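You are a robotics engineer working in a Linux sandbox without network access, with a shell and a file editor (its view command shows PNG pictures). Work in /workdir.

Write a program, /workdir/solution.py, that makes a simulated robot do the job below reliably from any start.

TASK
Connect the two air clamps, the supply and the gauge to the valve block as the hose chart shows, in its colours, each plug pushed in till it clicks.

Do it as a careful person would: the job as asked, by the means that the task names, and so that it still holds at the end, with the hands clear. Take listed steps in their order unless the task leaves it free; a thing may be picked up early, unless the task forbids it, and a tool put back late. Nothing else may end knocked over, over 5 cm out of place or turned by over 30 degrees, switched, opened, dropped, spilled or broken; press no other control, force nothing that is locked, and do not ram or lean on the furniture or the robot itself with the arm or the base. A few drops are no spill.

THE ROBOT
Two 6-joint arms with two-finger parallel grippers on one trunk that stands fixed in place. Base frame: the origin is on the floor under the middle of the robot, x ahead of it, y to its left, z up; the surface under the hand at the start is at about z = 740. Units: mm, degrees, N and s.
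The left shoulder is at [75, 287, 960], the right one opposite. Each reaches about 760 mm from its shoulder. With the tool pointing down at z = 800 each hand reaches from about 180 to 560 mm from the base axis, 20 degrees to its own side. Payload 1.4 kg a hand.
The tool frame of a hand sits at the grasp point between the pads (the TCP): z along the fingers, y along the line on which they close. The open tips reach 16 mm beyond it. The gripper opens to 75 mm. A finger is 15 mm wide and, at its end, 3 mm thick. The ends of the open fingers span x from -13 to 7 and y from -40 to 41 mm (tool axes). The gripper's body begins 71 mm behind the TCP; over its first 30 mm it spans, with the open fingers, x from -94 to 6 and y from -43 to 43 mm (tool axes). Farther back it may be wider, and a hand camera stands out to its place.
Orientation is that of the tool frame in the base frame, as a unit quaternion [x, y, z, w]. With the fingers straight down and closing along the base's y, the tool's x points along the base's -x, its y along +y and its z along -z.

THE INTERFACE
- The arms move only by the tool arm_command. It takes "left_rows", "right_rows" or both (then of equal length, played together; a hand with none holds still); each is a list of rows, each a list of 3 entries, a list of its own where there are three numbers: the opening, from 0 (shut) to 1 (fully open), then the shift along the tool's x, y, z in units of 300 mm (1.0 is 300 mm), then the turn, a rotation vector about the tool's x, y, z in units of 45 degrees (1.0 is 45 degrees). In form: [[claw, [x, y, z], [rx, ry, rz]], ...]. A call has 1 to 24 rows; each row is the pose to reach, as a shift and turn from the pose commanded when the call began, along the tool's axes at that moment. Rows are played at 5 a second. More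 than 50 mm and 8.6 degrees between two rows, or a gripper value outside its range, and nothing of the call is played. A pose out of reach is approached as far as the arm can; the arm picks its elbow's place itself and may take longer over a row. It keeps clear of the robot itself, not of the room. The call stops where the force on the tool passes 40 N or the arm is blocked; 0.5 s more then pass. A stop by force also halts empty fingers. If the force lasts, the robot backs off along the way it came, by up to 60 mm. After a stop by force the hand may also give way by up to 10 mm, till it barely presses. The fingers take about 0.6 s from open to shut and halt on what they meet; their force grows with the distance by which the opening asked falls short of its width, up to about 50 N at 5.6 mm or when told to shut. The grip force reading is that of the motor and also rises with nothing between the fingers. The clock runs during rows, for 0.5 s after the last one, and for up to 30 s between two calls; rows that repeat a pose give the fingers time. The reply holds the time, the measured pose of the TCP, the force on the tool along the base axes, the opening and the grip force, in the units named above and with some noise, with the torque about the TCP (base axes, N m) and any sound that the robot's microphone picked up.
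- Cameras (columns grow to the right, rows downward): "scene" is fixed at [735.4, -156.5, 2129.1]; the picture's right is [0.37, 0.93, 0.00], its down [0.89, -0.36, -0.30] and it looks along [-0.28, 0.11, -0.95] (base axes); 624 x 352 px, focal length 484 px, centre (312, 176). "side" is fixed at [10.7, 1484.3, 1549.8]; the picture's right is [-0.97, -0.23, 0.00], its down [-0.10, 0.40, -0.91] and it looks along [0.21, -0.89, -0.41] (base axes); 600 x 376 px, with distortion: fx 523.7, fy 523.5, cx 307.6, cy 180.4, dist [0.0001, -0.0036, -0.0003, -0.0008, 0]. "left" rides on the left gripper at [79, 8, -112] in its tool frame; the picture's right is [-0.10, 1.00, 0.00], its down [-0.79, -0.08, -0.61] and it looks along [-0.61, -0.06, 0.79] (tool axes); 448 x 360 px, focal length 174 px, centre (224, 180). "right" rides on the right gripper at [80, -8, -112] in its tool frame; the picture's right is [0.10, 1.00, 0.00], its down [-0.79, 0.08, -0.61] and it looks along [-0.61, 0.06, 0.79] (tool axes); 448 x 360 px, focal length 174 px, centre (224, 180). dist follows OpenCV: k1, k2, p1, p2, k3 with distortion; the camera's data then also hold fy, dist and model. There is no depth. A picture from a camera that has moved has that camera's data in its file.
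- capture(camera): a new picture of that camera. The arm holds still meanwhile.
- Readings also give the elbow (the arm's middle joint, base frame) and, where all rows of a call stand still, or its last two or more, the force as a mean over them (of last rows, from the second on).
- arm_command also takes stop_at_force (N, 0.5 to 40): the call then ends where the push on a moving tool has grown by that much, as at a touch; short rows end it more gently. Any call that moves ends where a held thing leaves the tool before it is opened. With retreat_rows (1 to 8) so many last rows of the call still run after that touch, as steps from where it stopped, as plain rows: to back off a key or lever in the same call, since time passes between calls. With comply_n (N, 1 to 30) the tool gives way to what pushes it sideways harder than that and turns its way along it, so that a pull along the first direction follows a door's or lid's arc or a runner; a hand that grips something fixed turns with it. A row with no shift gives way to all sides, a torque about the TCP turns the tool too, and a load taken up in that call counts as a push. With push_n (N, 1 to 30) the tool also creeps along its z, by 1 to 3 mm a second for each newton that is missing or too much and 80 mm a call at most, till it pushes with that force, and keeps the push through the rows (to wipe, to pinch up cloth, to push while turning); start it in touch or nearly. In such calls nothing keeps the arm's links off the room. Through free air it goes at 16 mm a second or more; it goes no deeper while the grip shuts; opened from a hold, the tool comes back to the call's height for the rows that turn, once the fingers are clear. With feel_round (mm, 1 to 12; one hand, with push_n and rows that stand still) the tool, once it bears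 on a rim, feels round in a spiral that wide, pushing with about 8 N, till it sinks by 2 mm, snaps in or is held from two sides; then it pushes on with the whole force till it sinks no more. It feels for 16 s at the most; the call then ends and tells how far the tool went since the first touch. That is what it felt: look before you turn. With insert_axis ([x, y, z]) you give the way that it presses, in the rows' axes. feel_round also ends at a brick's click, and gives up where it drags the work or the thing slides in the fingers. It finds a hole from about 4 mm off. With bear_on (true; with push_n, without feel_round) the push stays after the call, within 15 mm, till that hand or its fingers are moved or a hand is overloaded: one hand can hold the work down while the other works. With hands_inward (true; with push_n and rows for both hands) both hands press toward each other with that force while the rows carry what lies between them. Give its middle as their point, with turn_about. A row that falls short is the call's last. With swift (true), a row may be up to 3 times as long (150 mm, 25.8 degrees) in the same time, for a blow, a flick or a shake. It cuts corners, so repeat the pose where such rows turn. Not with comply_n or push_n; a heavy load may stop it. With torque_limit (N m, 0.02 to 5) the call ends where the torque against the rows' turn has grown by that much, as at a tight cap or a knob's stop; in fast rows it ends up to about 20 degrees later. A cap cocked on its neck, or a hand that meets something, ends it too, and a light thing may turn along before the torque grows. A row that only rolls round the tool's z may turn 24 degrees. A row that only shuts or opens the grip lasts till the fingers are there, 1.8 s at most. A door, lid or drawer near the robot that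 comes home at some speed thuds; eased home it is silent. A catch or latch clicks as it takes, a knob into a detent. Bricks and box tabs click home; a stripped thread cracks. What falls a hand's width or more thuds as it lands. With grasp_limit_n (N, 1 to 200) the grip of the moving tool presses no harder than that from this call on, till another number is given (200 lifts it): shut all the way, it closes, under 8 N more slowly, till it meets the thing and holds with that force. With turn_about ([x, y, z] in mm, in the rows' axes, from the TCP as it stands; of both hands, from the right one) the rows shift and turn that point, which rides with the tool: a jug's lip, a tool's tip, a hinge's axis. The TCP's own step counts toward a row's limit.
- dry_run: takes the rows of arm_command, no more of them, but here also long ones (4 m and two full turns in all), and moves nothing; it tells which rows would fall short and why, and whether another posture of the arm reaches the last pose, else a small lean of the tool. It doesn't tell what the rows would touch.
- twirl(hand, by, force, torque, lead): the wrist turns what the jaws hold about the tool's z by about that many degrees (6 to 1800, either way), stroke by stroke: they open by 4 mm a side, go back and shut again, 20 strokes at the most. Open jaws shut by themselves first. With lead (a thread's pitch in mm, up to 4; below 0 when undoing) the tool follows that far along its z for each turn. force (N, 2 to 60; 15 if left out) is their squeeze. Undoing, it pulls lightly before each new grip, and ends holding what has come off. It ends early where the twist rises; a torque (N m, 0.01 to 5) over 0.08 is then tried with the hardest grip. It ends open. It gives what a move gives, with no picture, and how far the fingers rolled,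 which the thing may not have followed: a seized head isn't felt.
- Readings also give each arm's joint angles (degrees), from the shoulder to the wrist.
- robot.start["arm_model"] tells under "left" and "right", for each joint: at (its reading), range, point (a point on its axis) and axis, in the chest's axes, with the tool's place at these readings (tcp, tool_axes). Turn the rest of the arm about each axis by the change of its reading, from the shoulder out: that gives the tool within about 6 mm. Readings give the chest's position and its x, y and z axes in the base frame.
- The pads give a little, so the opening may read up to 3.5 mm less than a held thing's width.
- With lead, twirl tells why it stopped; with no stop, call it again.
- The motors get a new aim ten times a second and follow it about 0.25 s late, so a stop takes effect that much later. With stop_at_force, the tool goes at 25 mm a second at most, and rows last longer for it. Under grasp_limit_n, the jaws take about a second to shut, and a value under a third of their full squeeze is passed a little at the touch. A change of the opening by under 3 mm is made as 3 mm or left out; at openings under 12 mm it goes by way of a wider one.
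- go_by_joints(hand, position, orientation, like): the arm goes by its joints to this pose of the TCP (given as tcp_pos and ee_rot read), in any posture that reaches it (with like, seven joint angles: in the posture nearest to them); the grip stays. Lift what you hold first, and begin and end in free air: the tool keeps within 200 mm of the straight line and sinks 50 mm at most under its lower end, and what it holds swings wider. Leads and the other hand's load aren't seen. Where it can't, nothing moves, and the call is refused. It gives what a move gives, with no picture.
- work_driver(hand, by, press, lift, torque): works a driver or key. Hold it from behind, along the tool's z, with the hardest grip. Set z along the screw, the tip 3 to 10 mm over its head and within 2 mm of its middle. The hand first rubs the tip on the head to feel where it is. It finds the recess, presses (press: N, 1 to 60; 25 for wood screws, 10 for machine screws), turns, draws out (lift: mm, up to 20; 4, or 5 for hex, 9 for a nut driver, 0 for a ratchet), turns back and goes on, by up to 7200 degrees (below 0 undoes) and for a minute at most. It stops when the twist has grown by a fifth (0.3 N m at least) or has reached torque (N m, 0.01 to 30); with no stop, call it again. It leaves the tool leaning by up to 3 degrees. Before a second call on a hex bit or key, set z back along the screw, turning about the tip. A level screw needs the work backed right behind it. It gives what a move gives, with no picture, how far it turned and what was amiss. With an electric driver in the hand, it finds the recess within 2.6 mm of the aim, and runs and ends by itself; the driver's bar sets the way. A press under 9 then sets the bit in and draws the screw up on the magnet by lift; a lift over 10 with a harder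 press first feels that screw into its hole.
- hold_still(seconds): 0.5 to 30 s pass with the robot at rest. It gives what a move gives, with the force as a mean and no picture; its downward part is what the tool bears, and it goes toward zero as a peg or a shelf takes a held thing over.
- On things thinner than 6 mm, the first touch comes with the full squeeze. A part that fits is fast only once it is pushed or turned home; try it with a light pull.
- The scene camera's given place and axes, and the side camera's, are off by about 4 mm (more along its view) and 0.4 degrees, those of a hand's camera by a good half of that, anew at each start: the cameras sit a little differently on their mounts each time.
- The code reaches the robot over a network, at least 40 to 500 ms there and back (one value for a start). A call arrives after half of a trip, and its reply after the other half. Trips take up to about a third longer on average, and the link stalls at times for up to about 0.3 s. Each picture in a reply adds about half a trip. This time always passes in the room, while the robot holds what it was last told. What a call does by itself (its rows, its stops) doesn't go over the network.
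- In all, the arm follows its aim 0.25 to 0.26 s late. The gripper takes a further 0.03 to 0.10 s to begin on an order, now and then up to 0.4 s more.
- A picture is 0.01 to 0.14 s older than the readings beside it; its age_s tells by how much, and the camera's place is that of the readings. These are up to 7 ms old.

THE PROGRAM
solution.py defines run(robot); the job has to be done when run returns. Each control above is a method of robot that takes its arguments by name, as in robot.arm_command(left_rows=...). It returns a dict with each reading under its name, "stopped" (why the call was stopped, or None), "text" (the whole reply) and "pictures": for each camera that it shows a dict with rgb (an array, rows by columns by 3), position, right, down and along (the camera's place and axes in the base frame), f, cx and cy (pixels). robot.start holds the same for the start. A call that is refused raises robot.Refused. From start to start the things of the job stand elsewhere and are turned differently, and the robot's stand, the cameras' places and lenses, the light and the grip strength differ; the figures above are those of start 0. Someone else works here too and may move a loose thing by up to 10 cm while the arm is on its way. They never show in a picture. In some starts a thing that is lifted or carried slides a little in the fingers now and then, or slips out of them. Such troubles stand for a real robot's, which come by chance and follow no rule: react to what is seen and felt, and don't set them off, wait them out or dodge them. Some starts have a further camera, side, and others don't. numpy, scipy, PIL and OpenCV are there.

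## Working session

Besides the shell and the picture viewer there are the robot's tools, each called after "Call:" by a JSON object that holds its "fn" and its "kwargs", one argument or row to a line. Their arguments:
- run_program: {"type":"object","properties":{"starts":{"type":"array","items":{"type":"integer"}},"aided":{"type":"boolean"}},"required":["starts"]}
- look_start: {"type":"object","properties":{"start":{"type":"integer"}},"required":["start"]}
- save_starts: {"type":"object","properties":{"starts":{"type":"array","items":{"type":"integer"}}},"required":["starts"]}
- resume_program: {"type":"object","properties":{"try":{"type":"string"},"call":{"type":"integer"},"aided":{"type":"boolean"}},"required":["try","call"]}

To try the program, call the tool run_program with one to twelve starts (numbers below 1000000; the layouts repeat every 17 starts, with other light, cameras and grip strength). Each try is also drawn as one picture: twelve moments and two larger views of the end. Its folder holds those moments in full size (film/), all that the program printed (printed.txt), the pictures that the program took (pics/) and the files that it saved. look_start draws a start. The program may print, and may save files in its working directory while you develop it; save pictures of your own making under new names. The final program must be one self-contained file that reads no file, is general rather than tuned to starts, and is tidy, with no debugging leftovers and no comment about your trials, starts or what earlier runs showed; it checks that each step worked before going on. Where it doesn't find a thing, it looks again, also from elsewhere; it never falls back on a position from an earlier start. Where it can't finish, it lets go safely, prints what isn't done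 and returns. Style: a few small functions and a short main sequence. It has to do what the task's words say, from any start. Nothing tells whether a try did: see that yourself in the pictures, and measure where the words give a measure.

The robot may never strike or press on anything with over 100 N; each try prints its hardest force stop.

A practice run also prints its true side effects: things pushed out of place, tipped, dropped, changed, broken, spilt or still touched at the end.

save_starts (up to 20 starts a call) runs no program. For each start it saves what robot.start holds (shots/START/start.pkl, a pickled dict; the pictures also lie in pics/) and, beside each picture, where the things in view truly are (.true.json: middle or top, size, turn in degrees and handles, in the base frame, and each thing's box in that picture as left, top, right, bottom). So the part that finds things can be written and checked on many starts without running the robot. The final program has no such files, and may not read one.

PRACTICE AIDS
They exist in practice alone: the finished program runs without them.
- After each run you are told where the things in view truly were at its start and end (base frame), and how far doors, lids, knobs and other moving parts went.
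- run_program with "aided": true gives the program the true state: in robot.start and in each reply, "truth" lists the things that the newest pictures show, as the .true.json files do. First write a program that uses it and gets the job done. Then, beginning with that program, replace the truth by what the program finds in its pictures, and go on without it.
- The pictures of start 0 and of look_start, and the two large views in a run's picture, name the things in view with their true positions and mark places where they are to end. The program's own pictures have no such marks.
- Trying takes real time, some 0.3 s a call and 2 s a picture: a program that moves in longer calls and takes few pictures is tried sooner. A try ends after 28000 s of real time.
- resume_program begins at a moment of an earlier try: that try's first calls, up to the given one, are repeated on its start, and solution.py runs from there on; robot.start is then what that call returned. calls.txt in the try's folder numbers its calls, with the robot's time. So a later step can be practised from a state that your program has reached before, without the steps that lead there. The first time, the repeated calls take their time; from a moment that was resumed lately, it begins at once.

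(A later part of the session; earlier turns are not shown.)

```bash
cd /workdir && wc -l src/*.py && cat src/core.py
```

```text
  312 src/core.py
   94 src/dbg.py
   22 src/e1.py
   19 src/e10.py
   42 src/e11.py
   15 src/e2.py
   40 src/e3.py
   20 src/e4.py
   31 src/e5.py
   20 src/e6.py
   19 src/e7.py
   22 src/e8.py
   25 src/e9.py
  327 src/job.py
  170 src/plan.py
  196 src/plug.py
 1374 total
import functools
import itertools
import re
from dataclasses import dataclass

import cv2
import numpy as np
from scipy import ndimage as ndi
from scipy.optimize import least_squares
from scipy.spatial.transform import Rotation as Rot

TABLE_Z, PORT_Z = 740.0, 785.3
PORT_Y = np.array([346, 242, 198, 110, 66, 22, -22, -66, -110, -198, -242, -346.0])
PORTS = np.array([[0, y, PORT_Z] for y in PORT_Y])
PORT_NAMES = ["SUPPLY OUT", "A HOLD", "A FREE", *(f"valve {k}" for k in range(1, 7)), "B HOLD", "B FREE", "GAUGE IN"]
CHART = [("red", 2, 4), ("blue", 1, 5), ("yellow", 0, 3), ("red", 6, 10), ("blue", 7, 9), ("white", 8, 11)]
NOSE, SLEEVE, SLEEVE_R, FERRULE, FERRULE_R, HOSE_R, HOSE_LENGTH = 28.0, 14.0, 7.5, 24.0, 4.75, 3.0, 375.0
COLOUR = {port: colour for colour, *ports in CHART for port in ports}
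TILT, REST_Z = 30.0, TABLE_Z + SLEEVE_R
OPEN_GAP, LIGHT_GAP, SHUT_GAP = 26.0, 14.0, 2.0
GRIP = np.array([-14, 0, 10.0])
ROUNDS, STEPS = 3, 16
AHEAD, LEFT, UP = np.eye(3)
norm = np.linalg.norm


def turn(vector):
    return Rot.from_rotvec(vector, degrees=True).as_matrix()


def turn_of(matrix):
    return Rot.from_matrix(matrix).as_rotvec(degrees=True)


def grid(*axes):
    return np.stack(np.meshgrid(*axes, indexing="ij"), -1).reshape(-1, len(axes))


def tool_axes(yaw, tilt):
    """Fingers down, leaning forward by tilt, heading yaw."""
    return turn([0, 0, yaw]) @ turn([0, 180 - tilt, 0])


class View:
    """A colour-balanced picture and the pose of its camera."""

    def __init__(self, picture):
        rgb = picture["rgb"].astype(np.float32)
        total = rgb.sum(2) + 1
        grey = (np.ptp(rgb, axis=2) < 0.12 * total) & (total > 90) & (total < 600)
        self.rgb = rgb / (3 * np.median(rgb[grey] / total[grey, None], axis=0))
        self.place = np.array(picture["position"], float)
        self.axes = np.array([picture["right"], picture["down"], picture["along"]], float).T
        self.f = picture["f"]
        self.centre = np.array([picture["cx"], picture["cy"]]) - 0.5

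    def project(self, points):
        local = (np.asarray(points) - self.place) @ self.axes
        return local[..., :2] / np.maximum(local[..., 2:], 1) * self.f + self.centre

    def at_height(self, pixels, z):
        flat = (np.asarray(pixels, float) - self.centre) / self.f
        rays = flat @ self.axes[:, :2].T + self.axes[:, 2]
        return self.place + rays * (z - self.place[2]) / np.minimum(rays[..., 2:], -0.01)


def find_bores(view):
    """Pixel centres of dark spots that are ringed by brass."""
    r, g, b = cv2.GaussianBlur(view.rgb, (0, 0), 0.6).transpose(2, 0, 1)
    brass = np.clip(np.minimum(r - b, 3 * (g - b)) * (r > 0.98 * g) / (r + 15), 0, 0.55)

    def around(image, radius):
        image = cv2.GaussianBlur(image, (0, 0), radius / 6)
        shifts = [np.float32([[1, 0, radius * np.cos(a)], [0, 1, radius * np.sin(a)]])
                  for a in np.arange(12) * np.pi / 6]
        return np.sort([cv2.warpAffine(image, s, image.shape[::-1]) for s in shifts], axis=0)

    radii = (3, 3.8, 4.8, 6, 7.5, 9.5)
    scores = np.array([around(brass, k)[1] * np.clip(
        1 - cv2.GaussianBlur(r, (0, 0), k / 5) / (around(r, k)[2] + 1), 0, 1) for k in radii])
    best, bores = scores.max(0), []
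    for v, u in zip(*np.nonzero((best == ndi.maximum_filter(best, 9)) & (best > 0.07))):
        radius = radii[scores[:, v, u].argmax()]
        k = int(1.2 * radius) + 1
        if min(u, v) < k or u + k >= r.shape[1] or v + k >= r.shape[0]:
            continue
        vs, us = np.mgrid[v - k:v + k + 1, u - k:u + k + 1]
        patch, centre = view.rgb[vs, us, 0], np.array([u, v], float)
        for _ in range(4):
            d = np.hypot(us - centre[0], vs - centre[1]) / radius
            ring, dark = np.median(patch[abs(d - 1) < 0.2]), patch[d < 0.5].min()
            weight = np.clip(0.8 * ring + 0.2 * dark - patch, 0, 0.6 * abs(ring - dark))
            weight = weight * np.clip((0.8 - d) * radius + 0.5, 0, 1) + 1e-6
            centre = np.array([(weight * us).sum(), (weight * vs).sum()]) / weight.sum()
        bores.append(centre)
    return np.array(bores).reshape(-1, 2)


def match_row(bores):
    """Pairs (port, pixel) if the bores show the row's spacing unmistakably."""
    bores = bores[np.argsort(-bores[:, 0])]
    found = set()
    for picks in itertools.combinations(range(len(bores)), 3):
        if min(np.diff(picks)) < 2 or picks[2] - picks[0] < len(bores) - 4:
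            continue
        (u0, v0), _, (u2, v2) = bores[list(picks)]
        us = bores[list(picks), 0]
        for ports in itertools.combinations(range(len(PORT_Y)), 3):
            y = PORT_Y[list(ports)]
            a, b, c = np.linalg.lstsq(np.c_[y, np.ones(3), -us * y], us, rcond=None)[0]
            u = (a * PORT_Y + b) / (c * PORT_Y + 1)
            gaps = norm(np.c_[u, v0 + (u - u0) * (v2 - v0) / (u2 - u0)][:, None] - bores, axis=2)
            if abs(c) < 1.5e-3:
                found.add(tuple((k, gaps[k].argmin()) for k in np.nonzero(gaps.min(1) < 1.2)[0]))
    ranked = sorted(found, key=len, reverse=True)
    if not ranked or len(ranked[0]) < 7:
        return []
    if any(len(k) >= len(ranked[0]) and not set(k) & set(ranked[0]) for k in ranked):
        return []
    return [(port, bores[i]) for port, i in ranked[0]]


class Row:
    """Kalman estimate of the row of ports (x, y, yaw) and of the errors in both arms' readings.

    An arm's errors are six joint offsets, a shift of the tool, and a slack that changes as it moves.
    """

    ARM_SIGMA = np.array([0.7, 1.2, 1.5, 3, 1.2, 2.5, 5, 4, 5, 1.3, 1.3, 1.3, 0.3, 0.6, 0.3])

    def __init__(self):
        self.state = np.r_[500.0, np.zeros(32)]
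        self.cov = np.diag(np.r_[200, 200, 6, self.ARM_SIGMA, self.ARM_SIGMA] ** 2)
        self.filled = set()

    def forget_slack(self, own, travel):
        keep, slack = np.exp(-travel / 150), np.arange(own.stop - 6, own.stop)
        self.state[slack] *= keep
        self.cov[slack] *= keep
        self.cov[:, slack] *= keep
        self.cov[slack, slack] += (1 - keep ** 2) * self.ARM_SIGMA[-6:] ** 2

    def update(self, predict, pairs):
        """Takes in the pairs (port, pixel) that agree with predict(state) and returns their ports."""
        whiten = np.linalg.inv(np.linalg.cholesky(self.cov))
        while pairs:
            ports, pixels = [k for k, _ in pairs], np.array([pixel for _, pixel in pairs])
            fit = least_squares(lambda x: np.r_[whiten @ (x - self.state), (predict(x)[ports] - pixels).ravel() / 0.25],
                                self.state, method="lm")
            miss = norm(fit.fun[len(fit.x):].reshape(-1, 2), axis=1)
            if miss.max() < 2.5 and norm(fit.fun[:len(fit.x)]) < 6:
                self.state, self.cov = fit.x, np.linalg.inv(fit.jac.T @ fit.jac)
                return ports
            del pairs[miss.argmax()]
        return []


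class Arm:
    """One soft-jointed arm. Its poses are true ones in the row's frame, unless they are called read."""

    STIFFNESS = np.array([80, 80, 80, 10, 10, 10.0])
    FRICTION, BACKLASH = np.array([0.4, 1.3, 1.0]), 0.35
    WIDE, NARROW = np.array([[0.72, 1.8, 1.45, 1.35, 1.3, 1.0], [0.2, 0.85, 0.6, 0.6, 0.5, 0.4]])

    def __init__(self, robot, side, row):
        self.robot, self.side, self.row, self.reply = robot, side, row, robot.start
        self.sign, self.own = (1, slice(3, 18)) if side == "left" else (-1, slice(18, 33))
        model = robot.start["arm_model"][side]
        self.used = np.any(model["axis"], axis=1)
        self.joints = [np.array(model[key])[self.used] for key in ("axis", "point", "at")]
        self.tool = np.array(model["tcp"]), np.array(model["tool_axes"]).T
        self.gap, self.oriented, self.clicked, self.sides = OPEN_GAP, False, False, np.zeros(3)
        self.take(robot.start)
        self.aim = self.looked = self.reading

    def take(self, reply):
        self.reply, self.angles = reply, np.array(reply[f"{self.side}_joint angles"])[self.used]
        self.reading = np.array(reply[f"{self.side}_tcp_pos"]), Rot.from_quat(reply[f"{self.side}_ee_rot"]).as_matrix()
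        self.width = reply[f"{self.side}_finger_gap"]
        self.jacobian = self.chain(self.angles)[2]

    def chain(self, angles):
        """Read tool place, tool axes and Jacobian (per degree) at these joint angles."""
        R, t, lines = np.eye(3), np.zeros(3), []
        for axis, point, at, angle in zip(*self.joints, angles):
            axis, point = R @ axis, R @ point + t
            step = turn(axis * (angle - at))
            R, t = step @ R, step @ (t - point) + point
            lines.append((axis, point))
        tcp = R @ self.tool[0] + t
        jacobian = np.array([np.r_[np.radians(np.cross(axis, tcp - point)), axis] for axis, point in lines]).T
        return tcp + self.reply["chest position"], R @ self.tool[1], jacobian

    def correction(self, state):
        """The shift and the turn that take the read pose of the tool to the true one."""
        (p, R), own, back = self.reading, state[self.own], turn(-state[2] * UP)
        error = self.jacobian @ own[:6] + np.r_[R @ own[6:9], 0, 0, 0] + own[9:]
        return back @ (p + error[:3] - np.r_[state[:2], 0]), back @ turn(error[3:]), back

    def pose(self):
        p, twist, _ = self.correction(self.row.state)
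        return p, twist @ self.reading[1]

    def as_read(self, p, R):
        here, twist, back = self.correction(self.row.state)
        return self.reading[0] + (p - here) @ back, twist.T @ R

    def rows(self, poses):
        p, R = self.aim
        return {f"{self.side}_rows": [[self.gap / 75, list(R.T @ (q - p) / 300), list(turn_of(R.T @ S) / 45)] for q, S in poses]}

    def reaches(self, *poses):
        return not re.search(r"row \d+:", self.robot.dry_run(**self.rows([self.as_read(*pose) for pose in poses]))["text"])

    def look(self):
        """Takes a picture, refines the estimate by the bores in it and corrects its pose."""
        return self.register(self.robot.capture(camera=self.side)["pictures"][self.side])

    def register(self, picture):
        view, row, (tcp, R) = View(picture), self.row, self.reading
        place, axes = view.place, view.axes
        row.forget_slack(self.own, 20 + norm(tcp - self.looked[0]) + 3 * norm(turn_of(R @ self.looked[1].T)))
        self.looked = tcp, R

        def predict(state):
            p, twist, _ = self.correction(state)
            view.place, view.axes = p + twist @ (place - tcp), twist @ axes
            return view.project(PORTS)

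        bores, pairs = find_bores(view), []
        if not self.oriented:
            pairs = match_row(bores)
        elif len(bores):
            gaps = norm(predict(row.state)[:, None] - bores, axis=2)
            depth = (PORTS - view.place) @ view.axes[:, 2]
            pairs = [(k, bores[gaps[k].argmin()]) for k in range(len(gaps))
                     if depth[k] > 50 and gaps[k].min() * depth[k] / view.f < (4 if k in row.filled else 14)]
        view.ports = row.update(predict, pairs)
        row.filled -= set(view.ports)
        self.oriented |= len(view.ports) > 5
        predict(row.state)
        view.tool, view.gap = self.pose(), self.width
        return view

    def play(self, poses, stride=42):
        """Plays read poses in as many rows and calls as it takes. Tells whether it got through."""
        steps, (p0, R0) = [], self.aim
        for p, R in poses:
            twist = turn_of(R @ R0.T)
            n = int(1 + max(norm(p - p0) / stride, norm(twist) / 8.4))
            steps += [(p0 + (p - p0) * k / n, turn(twist * k / n) @ R0) for k in range(1, n + 1)]
            p0, R0 = p, R
        for part in np.array_split(np.arange(len(steps)), (len(steps) + 23) // 24):
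            self.take(self.robot.arm_command(**self.rows(steps[part[0]:part[-1] + 1])))
            halted = self.reply["stopped"] or "out of reach" in self.reply["text"]
            self.aim = self.reading if halted else steps[part[-1]]
            self.clicked |= bool(re.search(r"heard:.*(snap|click)", self.reply["text"]))
            if halted:
                return False
        return True

    def move(self, *poses, stride=42):
        """Goes through the poses and comes to rest."""
        return self.play([self.as_read(*pose) for pose in poses + poses[-1:]], stride)

    def bent(self, pose, offset):
        """A read pose near the present one, with the joints turned on by these offsets."""
        (p, R), (tcp, axes, _), (q, S, _) = pose, self.chain(self.angles), self.chain(self.angles + offset)
        return p + q - tcp, S @ axes.T @ R

    def strain(self, places, R, offsets, forces=0.0):
        """Plays one row for each place. On top, the joints are told these offsets and, for the held plug to push
        ahead with these forces, as much more as they bend under them."""
        J, ahead = self.jacobian, turn(self.row.state[2] * UP)[:, 0]
        give = np.degrees(np.degrees(J[:3].T @ ahead) + J[3:].T @ np.cross(-GRIP, ahead)) / self.STIFFNESS / 1000
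        offsets = offsets + np.multiply.outer(forces, give)
        return self.play([self.bent(self.as_read(place, R), offset) for place, offset in zip(places, offsets)], 49)

    def creep(self, tip, goal):
        """Brings a point of the tool to a near goal by the three big joints, allowing for their friction and backlash."""
        (p, R), J = self.pose(), self.jacobian[:, :3]
        levers = J[:3] + np.radians(np.cross(J[3:].T, self.reading[1] @ tip)).T
        steps = np.linalg.solve(levers, turn(self.row.state[2] * UP) @ (goal - p - R @ tip))
        sides = np.where(abs(steps) > [0.12, 0.3, 0.3], np.sign(steps), self.sides)
        idle = self.BACKLASH * (sides - self.sides) * [0.5, 0, 0]
        offsets = self.FRICTION * (sides - self.sides) + idle + np.outer([0.25, 0.5, 0.75, 1, 1], steps * (steps * sides > 0))
        self.row.state[self.own][9:12] -= J[:3] @ idle
        self.sides = sides
        self.play([self.bent(self.aim, np.r_[offset, 0, 0, 0]) for offset in offsets], 49)

    def dither(self, count, swings):
        """Joint offsets that swing to and fro to loosen the friction (1 is wide, 0 narrow) and hardly move the tool aside."""
        signs, rows = grid([1], *[[1, -1]] * 5), np.arange(count)
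        signs = signs[norm(signs * self.WIDE @ self.jacobian[1:3].T, axis=1).argmin()]
        sides = (-1) ** (rows // 2) * (rows < count - 1)
        return sides[:, None] * signs * (self.NARROW + np.multiply.outer(swings, self.WIDE - self.NARROW))

    def glide(self, places, counts, R, swings=(0.8, 0.3)):
        """Goes from place to place in so many rows each with a dying wobble, so that friction holds no joint back."""
        path = np.concatenate([np.linspace(p, q, n + 1)[1:] for p, q, n in zip(places, places[1:], counts)])
        self.strain(path, R, self.dither(len(path), np.interp(np.arange(len(path)) // 2, [0, (len(path) - 3) / 2], swings)))

    def wobble(self, p, R):
        """Settles at a pose. Later moves count from where the tool has come to rest, which makes up for the arm's sag."""
        self.glide([p, p], [19], R, (1, 0))
        self.sides = np.zeros(3)
        if norm(self.aim[0] - self.reading[0]) < 22:
            self.aim = self.reading

    def grip(self, gap):
        self.gap = gap
        self.play([self.aim] * 2)
```

```bash
cd /workdir && cat src/plug.py src/plan.py
```

```text
@dataclass(eq=False)
class Plug:
    """A plug's colour, the middle of its sleeve, and its axes (x towards the nose)."""

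    colour: str
    centre: np.ndarray
    axes: np.ndarray
    score: float = 1.0
    port: int = None
    mate: "Plug" = None

    def at(self, along, aside=0.0, up=0.0):
        return self.centre + np.stack(np.broadcast_arrays(along, aside, up), -1) @ self.axes.T

    @property
    def yaw(self):
        return np.degrees(np.arctan2(self.axes[1, 0], self.axes[0, 0]))

    @property
    def dip(self):
        return -np.degrees(np.arcsin(self.axes[2, 0]))

    @property
    def lowest(self):
        """How high its lowest point is over the table."""
        return self.at([NOSE - 1, SLEEVE, -SLEEVE], 0, [-4, -SLEEVE_R, -SLEEVE_R])[:, 2].min() - TABLE_Z


def sample(image, pixels):
    return ndi.map_coordinates(image, np.moveaxis(pixels[..., ::-1], -1, 0), order=1)


@functools.lru_cache(16)
def tint(view, colour):
    """How strongly each pixel shows a hose colour."""
    rgb = cv2.GaussianBlur(view.rgb, (0, 0), 0.5)
    r, g, b = rgb.transpose(2, 0, 1)
    if colour == "white":
        size = int(28 * view.f / max(view.place[2] - TABLE_Z, 120))
        return ndi.white_tophat(rgb.min(2), size)
    return {"red": r - g - abs(g - b), "blue": b - (r + g) / 2, "yellow": np.minimum(r, g) - b}[colour]


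@functools.lru_cache(16)
def cover(view, colour):
    """The share of each pixel that a hose or sleeve of this colour covers."""
    image = tint(view, colour)
    floor = 0.55 * np.median(view.rgb[:150]) * (2 if colour in ("white", "yellow") else 1)
    return np.clip(image / np.maximum(0.8 * ndi.maximum_filter(image, 7), floor), 0, 1)


def in_sight(view, points):
    """Which points are in the picture and not behind the fingers."""
    (tcp, R), pixels = view.tool, view.project(points)
    eye, ends = (view.place - tcp) @ R, (points - tcp) @ R
    _, y, z = np.moveaxis(eye + (ends - eye) * (eye[0] / np.maximum(eye[0] - ends[..., :1], 1)), -1, 0)
    aside = abs(y) - view.gap / 2
    covered = (z < -45) | (z < 18) & (aside > -2) & (aside < 4 + 0.5 * (16 - z))
    return ~covered & (abs(pixels - view.centre) < view.centre - 1).all(-1)


def find_plugs(view, colour, spots, dip=0.0):
    """Plugs that dip so at any of the spots: a thick sleeve, then a steel ferrule, then the hose."""
    image, steel = cover(view, colour), colour != "white"
    disc = grid([-3, 3], [-3, 3], [2])
    spots = spots[sample(image, view.project(spots[:, None] + disc)).min(1) > 0.55]
    headings = turn(np.outer(np.arange(-180, 180, 7.5), UP)) @ turn(dip * LEFT)
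    along = headings[:, :, 0]
    aside = np.cross(along, (view.place - spots)[:, None])
    aside /= norm(aside, axis=2, keepdims=True)
    frames = np.stack([along + 0 * aside, aside, np.cross(aside, along)], 2)

    def seen(*axes):
        return sample(image, view.project(spots[:, None, None] + grid(*axes) @ frames)).mean(2)

    scores = (seen([-11, -6, 0, 6, 11], [-5, 0, 5], [6]) ** 2 * np.minimum(1, 0.2 + seen([-30, -36, -42], [0], [3]))
              * (1 - 0.6 * seen([-9, 0, 9], [-11, 11], [0])) * (1 - 0.6 * seen([-22, -28], [-7.5, 7.5], [0]))
              * (1 - 0.7 * seen([24, 34], [-6, 6], [2])) * (1 - 0.5 * seen([38], [0], [2]))
              * (1 - steel * seen([-21, -18], [-2, 2], [4.5])))
    plugs = []
    for k in np.argsort(-scores.max(1)):
        if scores[k].max() > 0.22 and all(norm(spots[k] - plug.centre) > 13 for plug in plugs):
            plugs.append(Plug(colour, spots[k], headings[scores[k].argmax()], scores[k].max()))
    return plugs


def outline(eye, collar):
    """Points, tangents and inner points of the coloured outline, in the plug's own axes."""
    x = np.array([1.0, 0, 0])
    angles = np.arange(28) * np.pi / 14
    ring = np.c_[0 * angles, np.cos(angles), np.sin(angles)]
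    parts = []
    for end in (-1, 1):
        points = end * SLEEVE * x + SLEEVE_R * ring
        facing = ((eye - points) * ring).sum(1) > 0
        keep = facing != (end * eye[0] > SLEEVE)
        parts.append((points[keep], np.cross(x, ring)[keep], 0 * points[keep]))
    middle, reach = np.arctan2(eye[2], eye[1]), np.hypot(eye[1], eye[2])
    for radius, places in ((SLEEVE_R, np.linspace(-12, 12, 9)), (HOSE_R, np.linspace(-40, -31, 4))):
        for sign in (-1, 1):
            angle = middle + sign * np.arccos(min(1, radius / reach))
            inner = np.outer(places, x)
            parts.append((inner + radius * np.array([0, np.cos(angle), np.sin(angle)]), 0 * inner + x, inner))
    points, tangents, inner = map(np.concatenate, zip(*parts))
    rays = points[:, None] + np.linspace(0.01, 0.4, 40)[:, None] * (eye - points)[:, None]
    along, off = rays[..., 0], norm(rays[..., 1:], axis=2)
    hidden = ((along < -SLEEVE) & (along > -FERRULE - 10) & (off < FERRULE_R + 0.5)).any(1) & (points[:, 0] > -FERRULE)
    parts = [(points[~hidden], tangents[~hidden], inner[~hidden])]
    if collar and eye[0] < -3 * FERRULE:
        near = ring[ring @ eye > 0.6 * reach]
        parts.append((FERRULE_R * near - SLEEVE * x, np.cross(x, near), SLEEVE_R * near - SLEEVE * x))
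    return tuple(map(np.concatenate, zip(*parts)))


def find_edges(view, plug, slip, span):
    """The plug's outline points and, up to span pixels from where they show, the edges, their normals and weights."""
    points, tangents, inner = outline((view.place - plug.centre) @ plug.axes, plug.colour != "white")
    pixels, ahead, inside = (view.project(plug.at(*q.T)) + slip for q in (points, points + tangents, inner))
    normals = (ahead - pixels)[:, ::-1] * [1, -1]
    normals *= (np.sign(((inside - pixels) * normals).sum(1)) / (norm(normals, axis=1) + 1e-9))[:, None]
    image, offsets = tint(view, plug.colour), np.arange(-span, span + 0.05, 0.1)
    line = pixels[:, None] + offsets[:, None] * normals[:, None]
    rise = sample(image, line + 0.7 * normals[:, None]) - sample(image, line - 0.7 * normals[:, None])
    best, strength = (rise * np.exp(-0.4 * (offsets / span) ** 2)).argmax(1), rise.max(1)
    weight = np.clip(strength / (0.5 * max(np.percentile(strength, 70), 0.04 * np.ptp(image)) + 3), 0, 1)
    return points, line[np.arange(len(line)), best], normals, weight


def fit_plug(views, guess, sigma, spans=(5, 3, 2, 1.5), start=0.0, grounded=False):
    """Refines a plug on its outline (sigma: along, aside, up, dip, yaw); the score is the share of it seen.

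    Blur may swell the outline, and views after the first may be off by a few pixels.
    A grounded plug is taken to touch the table, within sigma.
    """
    state = np.r_[start, np.zeros(3 + 2 * len(views))]

    def posed(state):
        plug = Plug(guess.colour, guess.at(*state[:3]), guess.axes @ turn([0, *state[3:5]]))
        return plug, np.r_[0, 0, state[6:]].reshape(-1, 2)

    def misses(state):
        plug, slips = posed(state)
        return np.concatenate([((view.project(plug.centre + points @ plug.axes.T) + slip - edges) * normals).sum(1)
                               for view, slip, (points, edges, normals, _) in zip(views, slips, found)]) + state[5]

    def residual(state):
        miss, prior = misses(state) / (0.25 * span), state[:6] / np.r_[sigma, 0.3]
        if grounded:
            prior[2] = posed(state)[0].lowest / sigma[2]
        return np.r_[prior, state[6:] / 1.2, weights * np.sign(miss) * np.sqrt(np.log1p(miss ** 2))]

    for span in spans:
        plug, slips = posed(state)
        found = [find_edges(view, plug, slip, span) for view, slip in zip(views, slips)]
        weights = np.concatenate([weight for *_, weight in found])
        state = least_squares(residual, state, method="lm", xtol=1e-3, ftol=1e-3).x
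    plug = posed(state)[0]
    plug.score = np.mean((abs(misses(state)) < 0.7) & (weights > 0.5))
    return plug


def trace_half(view, image, plug, steps=31, beam=300):
    """The likeliest ways from a plug to the middle of its hose, best first: paths, last headings and costs."""
    starts, bends = grid(np.arange(-4, 4.1, 1), np.arange(-12, 12.1, 4)), np.arange(-20, 20.1, 4)
    paths, yaws = plug.at(-FERRULE, starts[:, :1]), plug.yaw + 180 + starts[:, 1]
    costs, last = ((starts / [4, 12]) ** 2).sum(1), np.zeros(len(starts))
    stride, rise = HOSE_LENGTH / 2 / steps, paths[0, 0, 2] - TABLE_Z - HOSE_R
    for k in range(1, steps + 1):
        old, new = np.divmod(np.arange(len(paths) * len(bends)), len(bends))
        costs = costs[old] + (bends[new] / 30) ** 2 + ((bends[new] - last[old]) / 16) ** 2
        yaws, last = yaws[old] + bends[new], bends[new]
        points = paths[old, -1] + stride * np.c_[np.cos(np.radians(yaws)), np.sin(np.radians(yaws)), 0 * yaws]
        points[:, 2] = TABLE_Z + HOSE_R + rise * np.exp(-(k * stride / 165) ** 2)
        costs += np.where(in_sight(view, points), 1 - sample(image, view.project(points)), 0.25)
        order = np.argsort(costs)
        cells = np.round(np.c_[points[order, :2] / 2, yaws[order] / 8]) @ [1e6, 1e3, 1]
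        keep = order[np.sort(np.unique(cells, return_index=True)[1])[:beam]]
        paths = np.concatenate([paths[old[keep]], points[keep, None]], 1)
        yaws, last, costs = yaws[keep], last[keep], costs[keep]
    return paths, np.radians(yaws), costs


def link_costs(view, plugs):
    """For each two plugs of one colour, how badly a hose of the known length between them fits the picture."""
    image, halves, links = cover(view, plugs[0].colour), [], np.zeros((len(plugs), len(plugs)))
    for plug in plugs:
        paths, yaws, costs = trace_half(view, image, plug)
        halves.append((view.at_height(view.project(paths[:, -1]), TABLE_Z + HOSE_R) @ [1, 1j, 0], yaws, costs))
    for i, j in itertools.combinations(range(len(plugs)), 2):
        (p, a, cost_p), (q, b, cost_q) = halves[i], halves[j]
        gap = (q - p[:, None]) * np.exp(-1j * a)[:, None]
        misfit = (gap.real / 7) ** 2 + (gap.imag / 4) ** 2 + (1 + np.cos(b - a[:, None])) / 0.04
        links[i, j] = links[j, i] = min(40, (cost_p[:, None] + cost_q + misfit).min())
    return links


def seated(port):
    return Plug(COLOUR[port], PORTS[port] - SLEEVE * AHEAD, np.eye(3), port=port)


def loose_plugs(views, colour, filled):
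    """The plugs of one colour on the table, flat or with their hose propped up, the surest first."""
    guesses, fitted, plugs = [], [seated(port) for port in filled if COLOUR[port] == colour], []
    for view, dip in itertools.product(views, (0, 24)):
        spots = grid(np.arange(-330, 30, 2.5), np.arange(-650, 650, 2.5), [REST_Z + dip / 4])
        guesses += [(view, guess) for guess in find_plugs(view, colour, spots[in_sight(view, spots)], dip)]
    for view, guess in sorted(guesses, key=lambda pair: -pair[1].score / norm(pair[0].place - pair[1].centre)):
        known = [view.at_height(view.project(other.centre), guess.centre[2]) for other in fitted + plugs]
        if all(norm(place - guess.centre) > 14 for place in known):
            others = [other for other in views if other is not view and in_sight(other, guess.at([-25, 0, 14], 0, 4)).all()]
            plug = fit_plug([view, *others], guess, np.array([4, 4, 1.5, 10, 8]), (4, 3, 2, 1.5), grounded=True)
            if plug.score > 0.55 and plug.at(-60)[0] < 10 and all(norm(plug.centre - other.centre) > 13 for other in plugs):
                plug.score *= guess.score ** 0.5
                plugs.append(plug)
    return sorted(plugs, key=lambda plug: -plug.score)


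def pair_up(view, ends, complete):
    """The pairs of ends that clearly belong to one hose each."""
    links = link_costs(view, ends) - (28 if complete else 16)
    pairs = [pair for pair in itertools.combinations(range(len(ends)), 2) if links[pair] < 0]
    choices = [(), *zip(pairs), *(two for two in itertools.combinations(pairs, 2) if not set(two[0]) & set(two[1]))]
    costs = np.array([sum(links[pair] for pair in choice) for choice in choices])
    likely = [set(choice) for choice, cost in zip(choices, costs) if cost < costs.min() + 4]
    return [(ends[i], ends[j]) for i, j in set.intersection(*likely)]


def assign_ports(views, colour, filled):
    """The loose plugs of one colour; those whose hose can be followed get their mate and their port."""
    routes = [ports for c, *ports in CHART if c == colour and not filled.issuperset(ports)]
    ends = [seated(port) for route in routes for port in route if port in filled]
    loose = loose_plugs(views, colour, filled)[:2 * len(routes) + 1 - len(ends)] if routes else []
    ends += loose
    if len(routes) == 1 and len(ends) == 2 and loose:
        hoses = [ends]
    else:
        hoses = pair_up(views[0], ends, len(ends) >= 2 * len(routes)) if loose else []
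    fresh = [route for route in routes if filled.isdisjoint(route)]
    middle = np.mean([plug.centre[1] for plug in loose]) if len(loose) > 2 else 0
    for one, other in hoses:
        one.mate, other.mate = other, one
        if one.port is not None and other.port is None:
            other.port = next(sum(route) - one.port for route in routes if one.port in route)
        elif one.port is None and fresh:
            on_left = one.centre[1] + other.centre[1] > 2 * middle
            swap = (other.centre - one.centre) @ (one.axes[:, 1] + other.axes[:, 1]) > 0
            one.port, other.port = fresh.pop(0 if on_left else -1)[::-1 if swap else 1]
    return loose


def stiff_parts(ports):
    """Points along the plugs fitted at these ports."""
    return np.reshape([seated(port).at(np.arange(-28, 15, 7)) for port in ports], (-1, 3))


def hanging(port):
    """Where the first half of a hose will hang that is fitted at this port and at its other end."""
    other = next(sum(ports) - port for _, *ports in CHART if port in ports)
    across, angles = (PORT_Y[other] - PORT_Y[port]) / 2, np.linspace(0, np.pi / 2, 30)
    deep = np.sqrt(2 * (HOSE_LENGTH / np.pi) ** 2 - across ** 2)
    return seated(port).at(-FERRULE - deep * np.sin(angles), across * (1 - np.cos(angles)), -12 * angles ** 2)


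def lying(centre, yaw=0.0):
    return Plug(None, np.r_[centre[:2], REST_Z], turn(yaw * UP))


def dragged(plug, port, filled):
    """Roughly where a plug will lie once the other end of its hose is fitted at that port."""
    x, y, side = *plug.centre[:2], np.sign(PORT_Y[plug.port] - PORT_Y[port])
    crosses = any(0 < side * (PORT_Y[other] - PORT_Y[port]) < side * (y - PORT_Y[port]) for other in filled)
    apart = np.clip(side * (y - PORT_Y[port]), 90, 200 if crosses else 235)
    x = max(x, np.interp(apart, [90, 160], [-35, -140]))
    return lying([x, PORT_Y[port] + side * apart], side * (apart - 110) / 2)


def off_plug(plug, points, shifts):
    """The points' places along and beside a plug that is shifted so, and where its slanting fingers pass their heights."""
    local = (points - plug.centre - shifts[..., None, :]) @ turn(plug.yaw * UP)
    return local[..., 0], abs(local[..., 1]), -8 - np.tan(np.radians(TILT)) * (points[:, 2] - plug.centre[2])


def cramp(plug, points, room, shifts=np.zeros(3)):
    """How much the points (0 to 1) are in the way of fingers that take this plug and need so much room to each side."""
    along, beside, fingers = off_plug(plug, points, shifts)
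    return (np.clip((22 - abs(along - fingers)) / 10, 0, 1) * np.clip((room - beside) / 12, 0, 1)).max(-1, initial=0)


def burden(plug, ports, hoses, shifts=np.zeros(3)):
    """How badly a plug is buried under the plugs fitted at these ports and under raised hoses."""
    return cramp(plug, stiff_parts(ports), 44, shifts) + cramp(plug, hoses, 32, shifts)


class Scene:
    """What one survey shows: the loose plugs and the raised hoses of the fitted ones."""

    def __init__(self, views, filled, missed):
        self.views, self.filled, self.missed = views, filled, missed
        colours = sorted(set(COLOUR.values()))
        self.covers = [np.max([cover(view, colour) for colour in colours], axis=0) for view in views]
        self.plugs = [plug for colour in colours for plug in assign_ports(views, colour, filled)]
        halves = [trace_half(views[0], cover(views[0], COLOUR[port]), seated(port), beam=100)[0][0] for port in filled]
        self.hoses = np.concatenate([stiff_parts(filled), *halves])

    def effort(self, plug, along=0):
        """How hard it is to take a plug so far along its axis: what hangs above, what lies beside it, earlier misses."""
        feet = plug.at(*grid(np.arange(-14, 7, 3) + along, [-16, -14, -12, 12, 14, 16], [-3]).T)
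        slants = [abs((view.place - plug.centre) @ plug.axes[:, 1]) / (view.place[2] - TABLE_Z)
                  + norm(view.place - plug.centre) / 500 - 3 * in_sight(view, feet).mean() for view in self.views]
        k = np.argmin(slants)
        beside = np.mean(sample(self.covers[k], self.views[k].project(feet)) > 0.5)
        misses = sum(norm(spot - plug.at(along)) < 12 for spot in self.missed)
        return burden(plug, self.filled, self.hoses, along * plug.axes[:, 0]) + beside + 0.7 * misses

    def risk(self, plug, port):
        """How badly a plug is likely to be buried once the other end of its hose is fitted at that port."""
        return burden(dragged(plug, port, self.filled), self.filled, self.hoses, np.outer([-14, 0, 14], LEFT)).mean()

    def harms(self, plug):
        """For each other loose plug, how badly it will be buried by fitting this one and its mate."""
        ports = {plug.port, plug.mate.port} - self.filled
        hoses = np.concatenate([hanging(port) for port in ports])
        harms = {other: burden(other, ports, hoses) for other in self.plugs if other not in (plug, plug.mate)}
        return harms | ({plug.mate: self.risk(plug.mate, plug.port)} if len(ports) == 2 else {})

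    def cost(self, plug):
        """A begun hose comes first, then a wide one. An end is best led away from its mate, lest it push that forward."""
        if plug.mate.port in self.filled:
            return self.effort(plug) - 9
        span = PORT_Y[plug.port] - PORT_Y[plug.mate.port]
        apart = (PORT_Y[plug.port] - plug.mate.centre[1]) * np.sign(span)
        harms = self.harms(plug)
        return (np.clip((150 - apart) / 70, 0, 3) + self.effort(plug) + harms[plug.mate] + 0.5 * sum(harms.values())
                - abs(span) / 100)

    def way_out(self, plug, along=0):
        """The shift that takes fingers and plug from under the raised hoses and the ports, best towards its own port."""
        shifts = grid(np.arange(-75, 46, 5), np.arange(-48, 49, 3), [0])
        ahead, beside, fingers = off_plug(plug, self.hoses, shifts)
        fingers = fingers + along
        room = np.minimum(np.hypot(np.maximum(abs(ahead - fingers) - 9, 0), np.maximum(beside - 5, 0)) - 17,
                          np.hypot(ahead - np.clip(ahead, fingers, NOSE), beside) - 16).min(1, initial=0)
        homeward = 0 if plug.port is None else np.sign(PORT_Y[plug.port] - plug.centre[1])
        return shifts[np.argmin(norm(shifts, axis=1) - 0.3 * homeward * shifts[:, 1] - 4 * room
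                                + 4 * np.maximum(plug.at(NOSE)[0] + shifts[:, 0] + 30, 0))]

    def free_spots(self, plug, urgent):
        """Places to lay a plug down, best first: off other plugs, and clear of hoses now and later."""
        level, own = lying([0, 0]), {plug.port, plug.mate and plug.mate.port}
        shifts = grid([-110, -80], plug.centre[1] + np.arange(-132, 133, 6), [0])
        costs = (2 * cramp(level, self.hoses, 38, shifts) + abs(shifts[:, 1] - plug.centre[1]) / 200
                 + (norm((shifts - plug.centre)[:, :2], axis=1) < 20) + (shifts[:, 0] < -100) / 8)
        for port in set(range(len(PORTS))) - self.filled - own:
            costs += (1.5 if port in urgent else 0.3) * cramp(level, hanging(port), 38, shifts)
        for other in self.plugs:
            if other is not plug:
                gaps = abs(shifts[:, None] - other.at(np.arange(-25, 30, 10)))
                costs += 2 * (np.clip((34 - gaps[..., 1]) / 10, 0, 1) * (gaps[..., 0] < 38)).max(1)
        if plug.port is not None:
            target, side = PORT_Y[plug.port], np.sign(PORT_Y[plug.port] - PORT_Y[plug.mate.port])
            apart = side * (shifts[:, 1] - plug.mate.centre[1])
            costs += abs(shifts[:, 1] - target) / 400 + abs(apart - np.clip(apart, 60, 200)) / 40
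            costs += np.maximum(-np.sign(target) * shifts[:, 1], 0) / 100
        return [lying(shift) for shift in shifts[np.argsort(costs)]]
```

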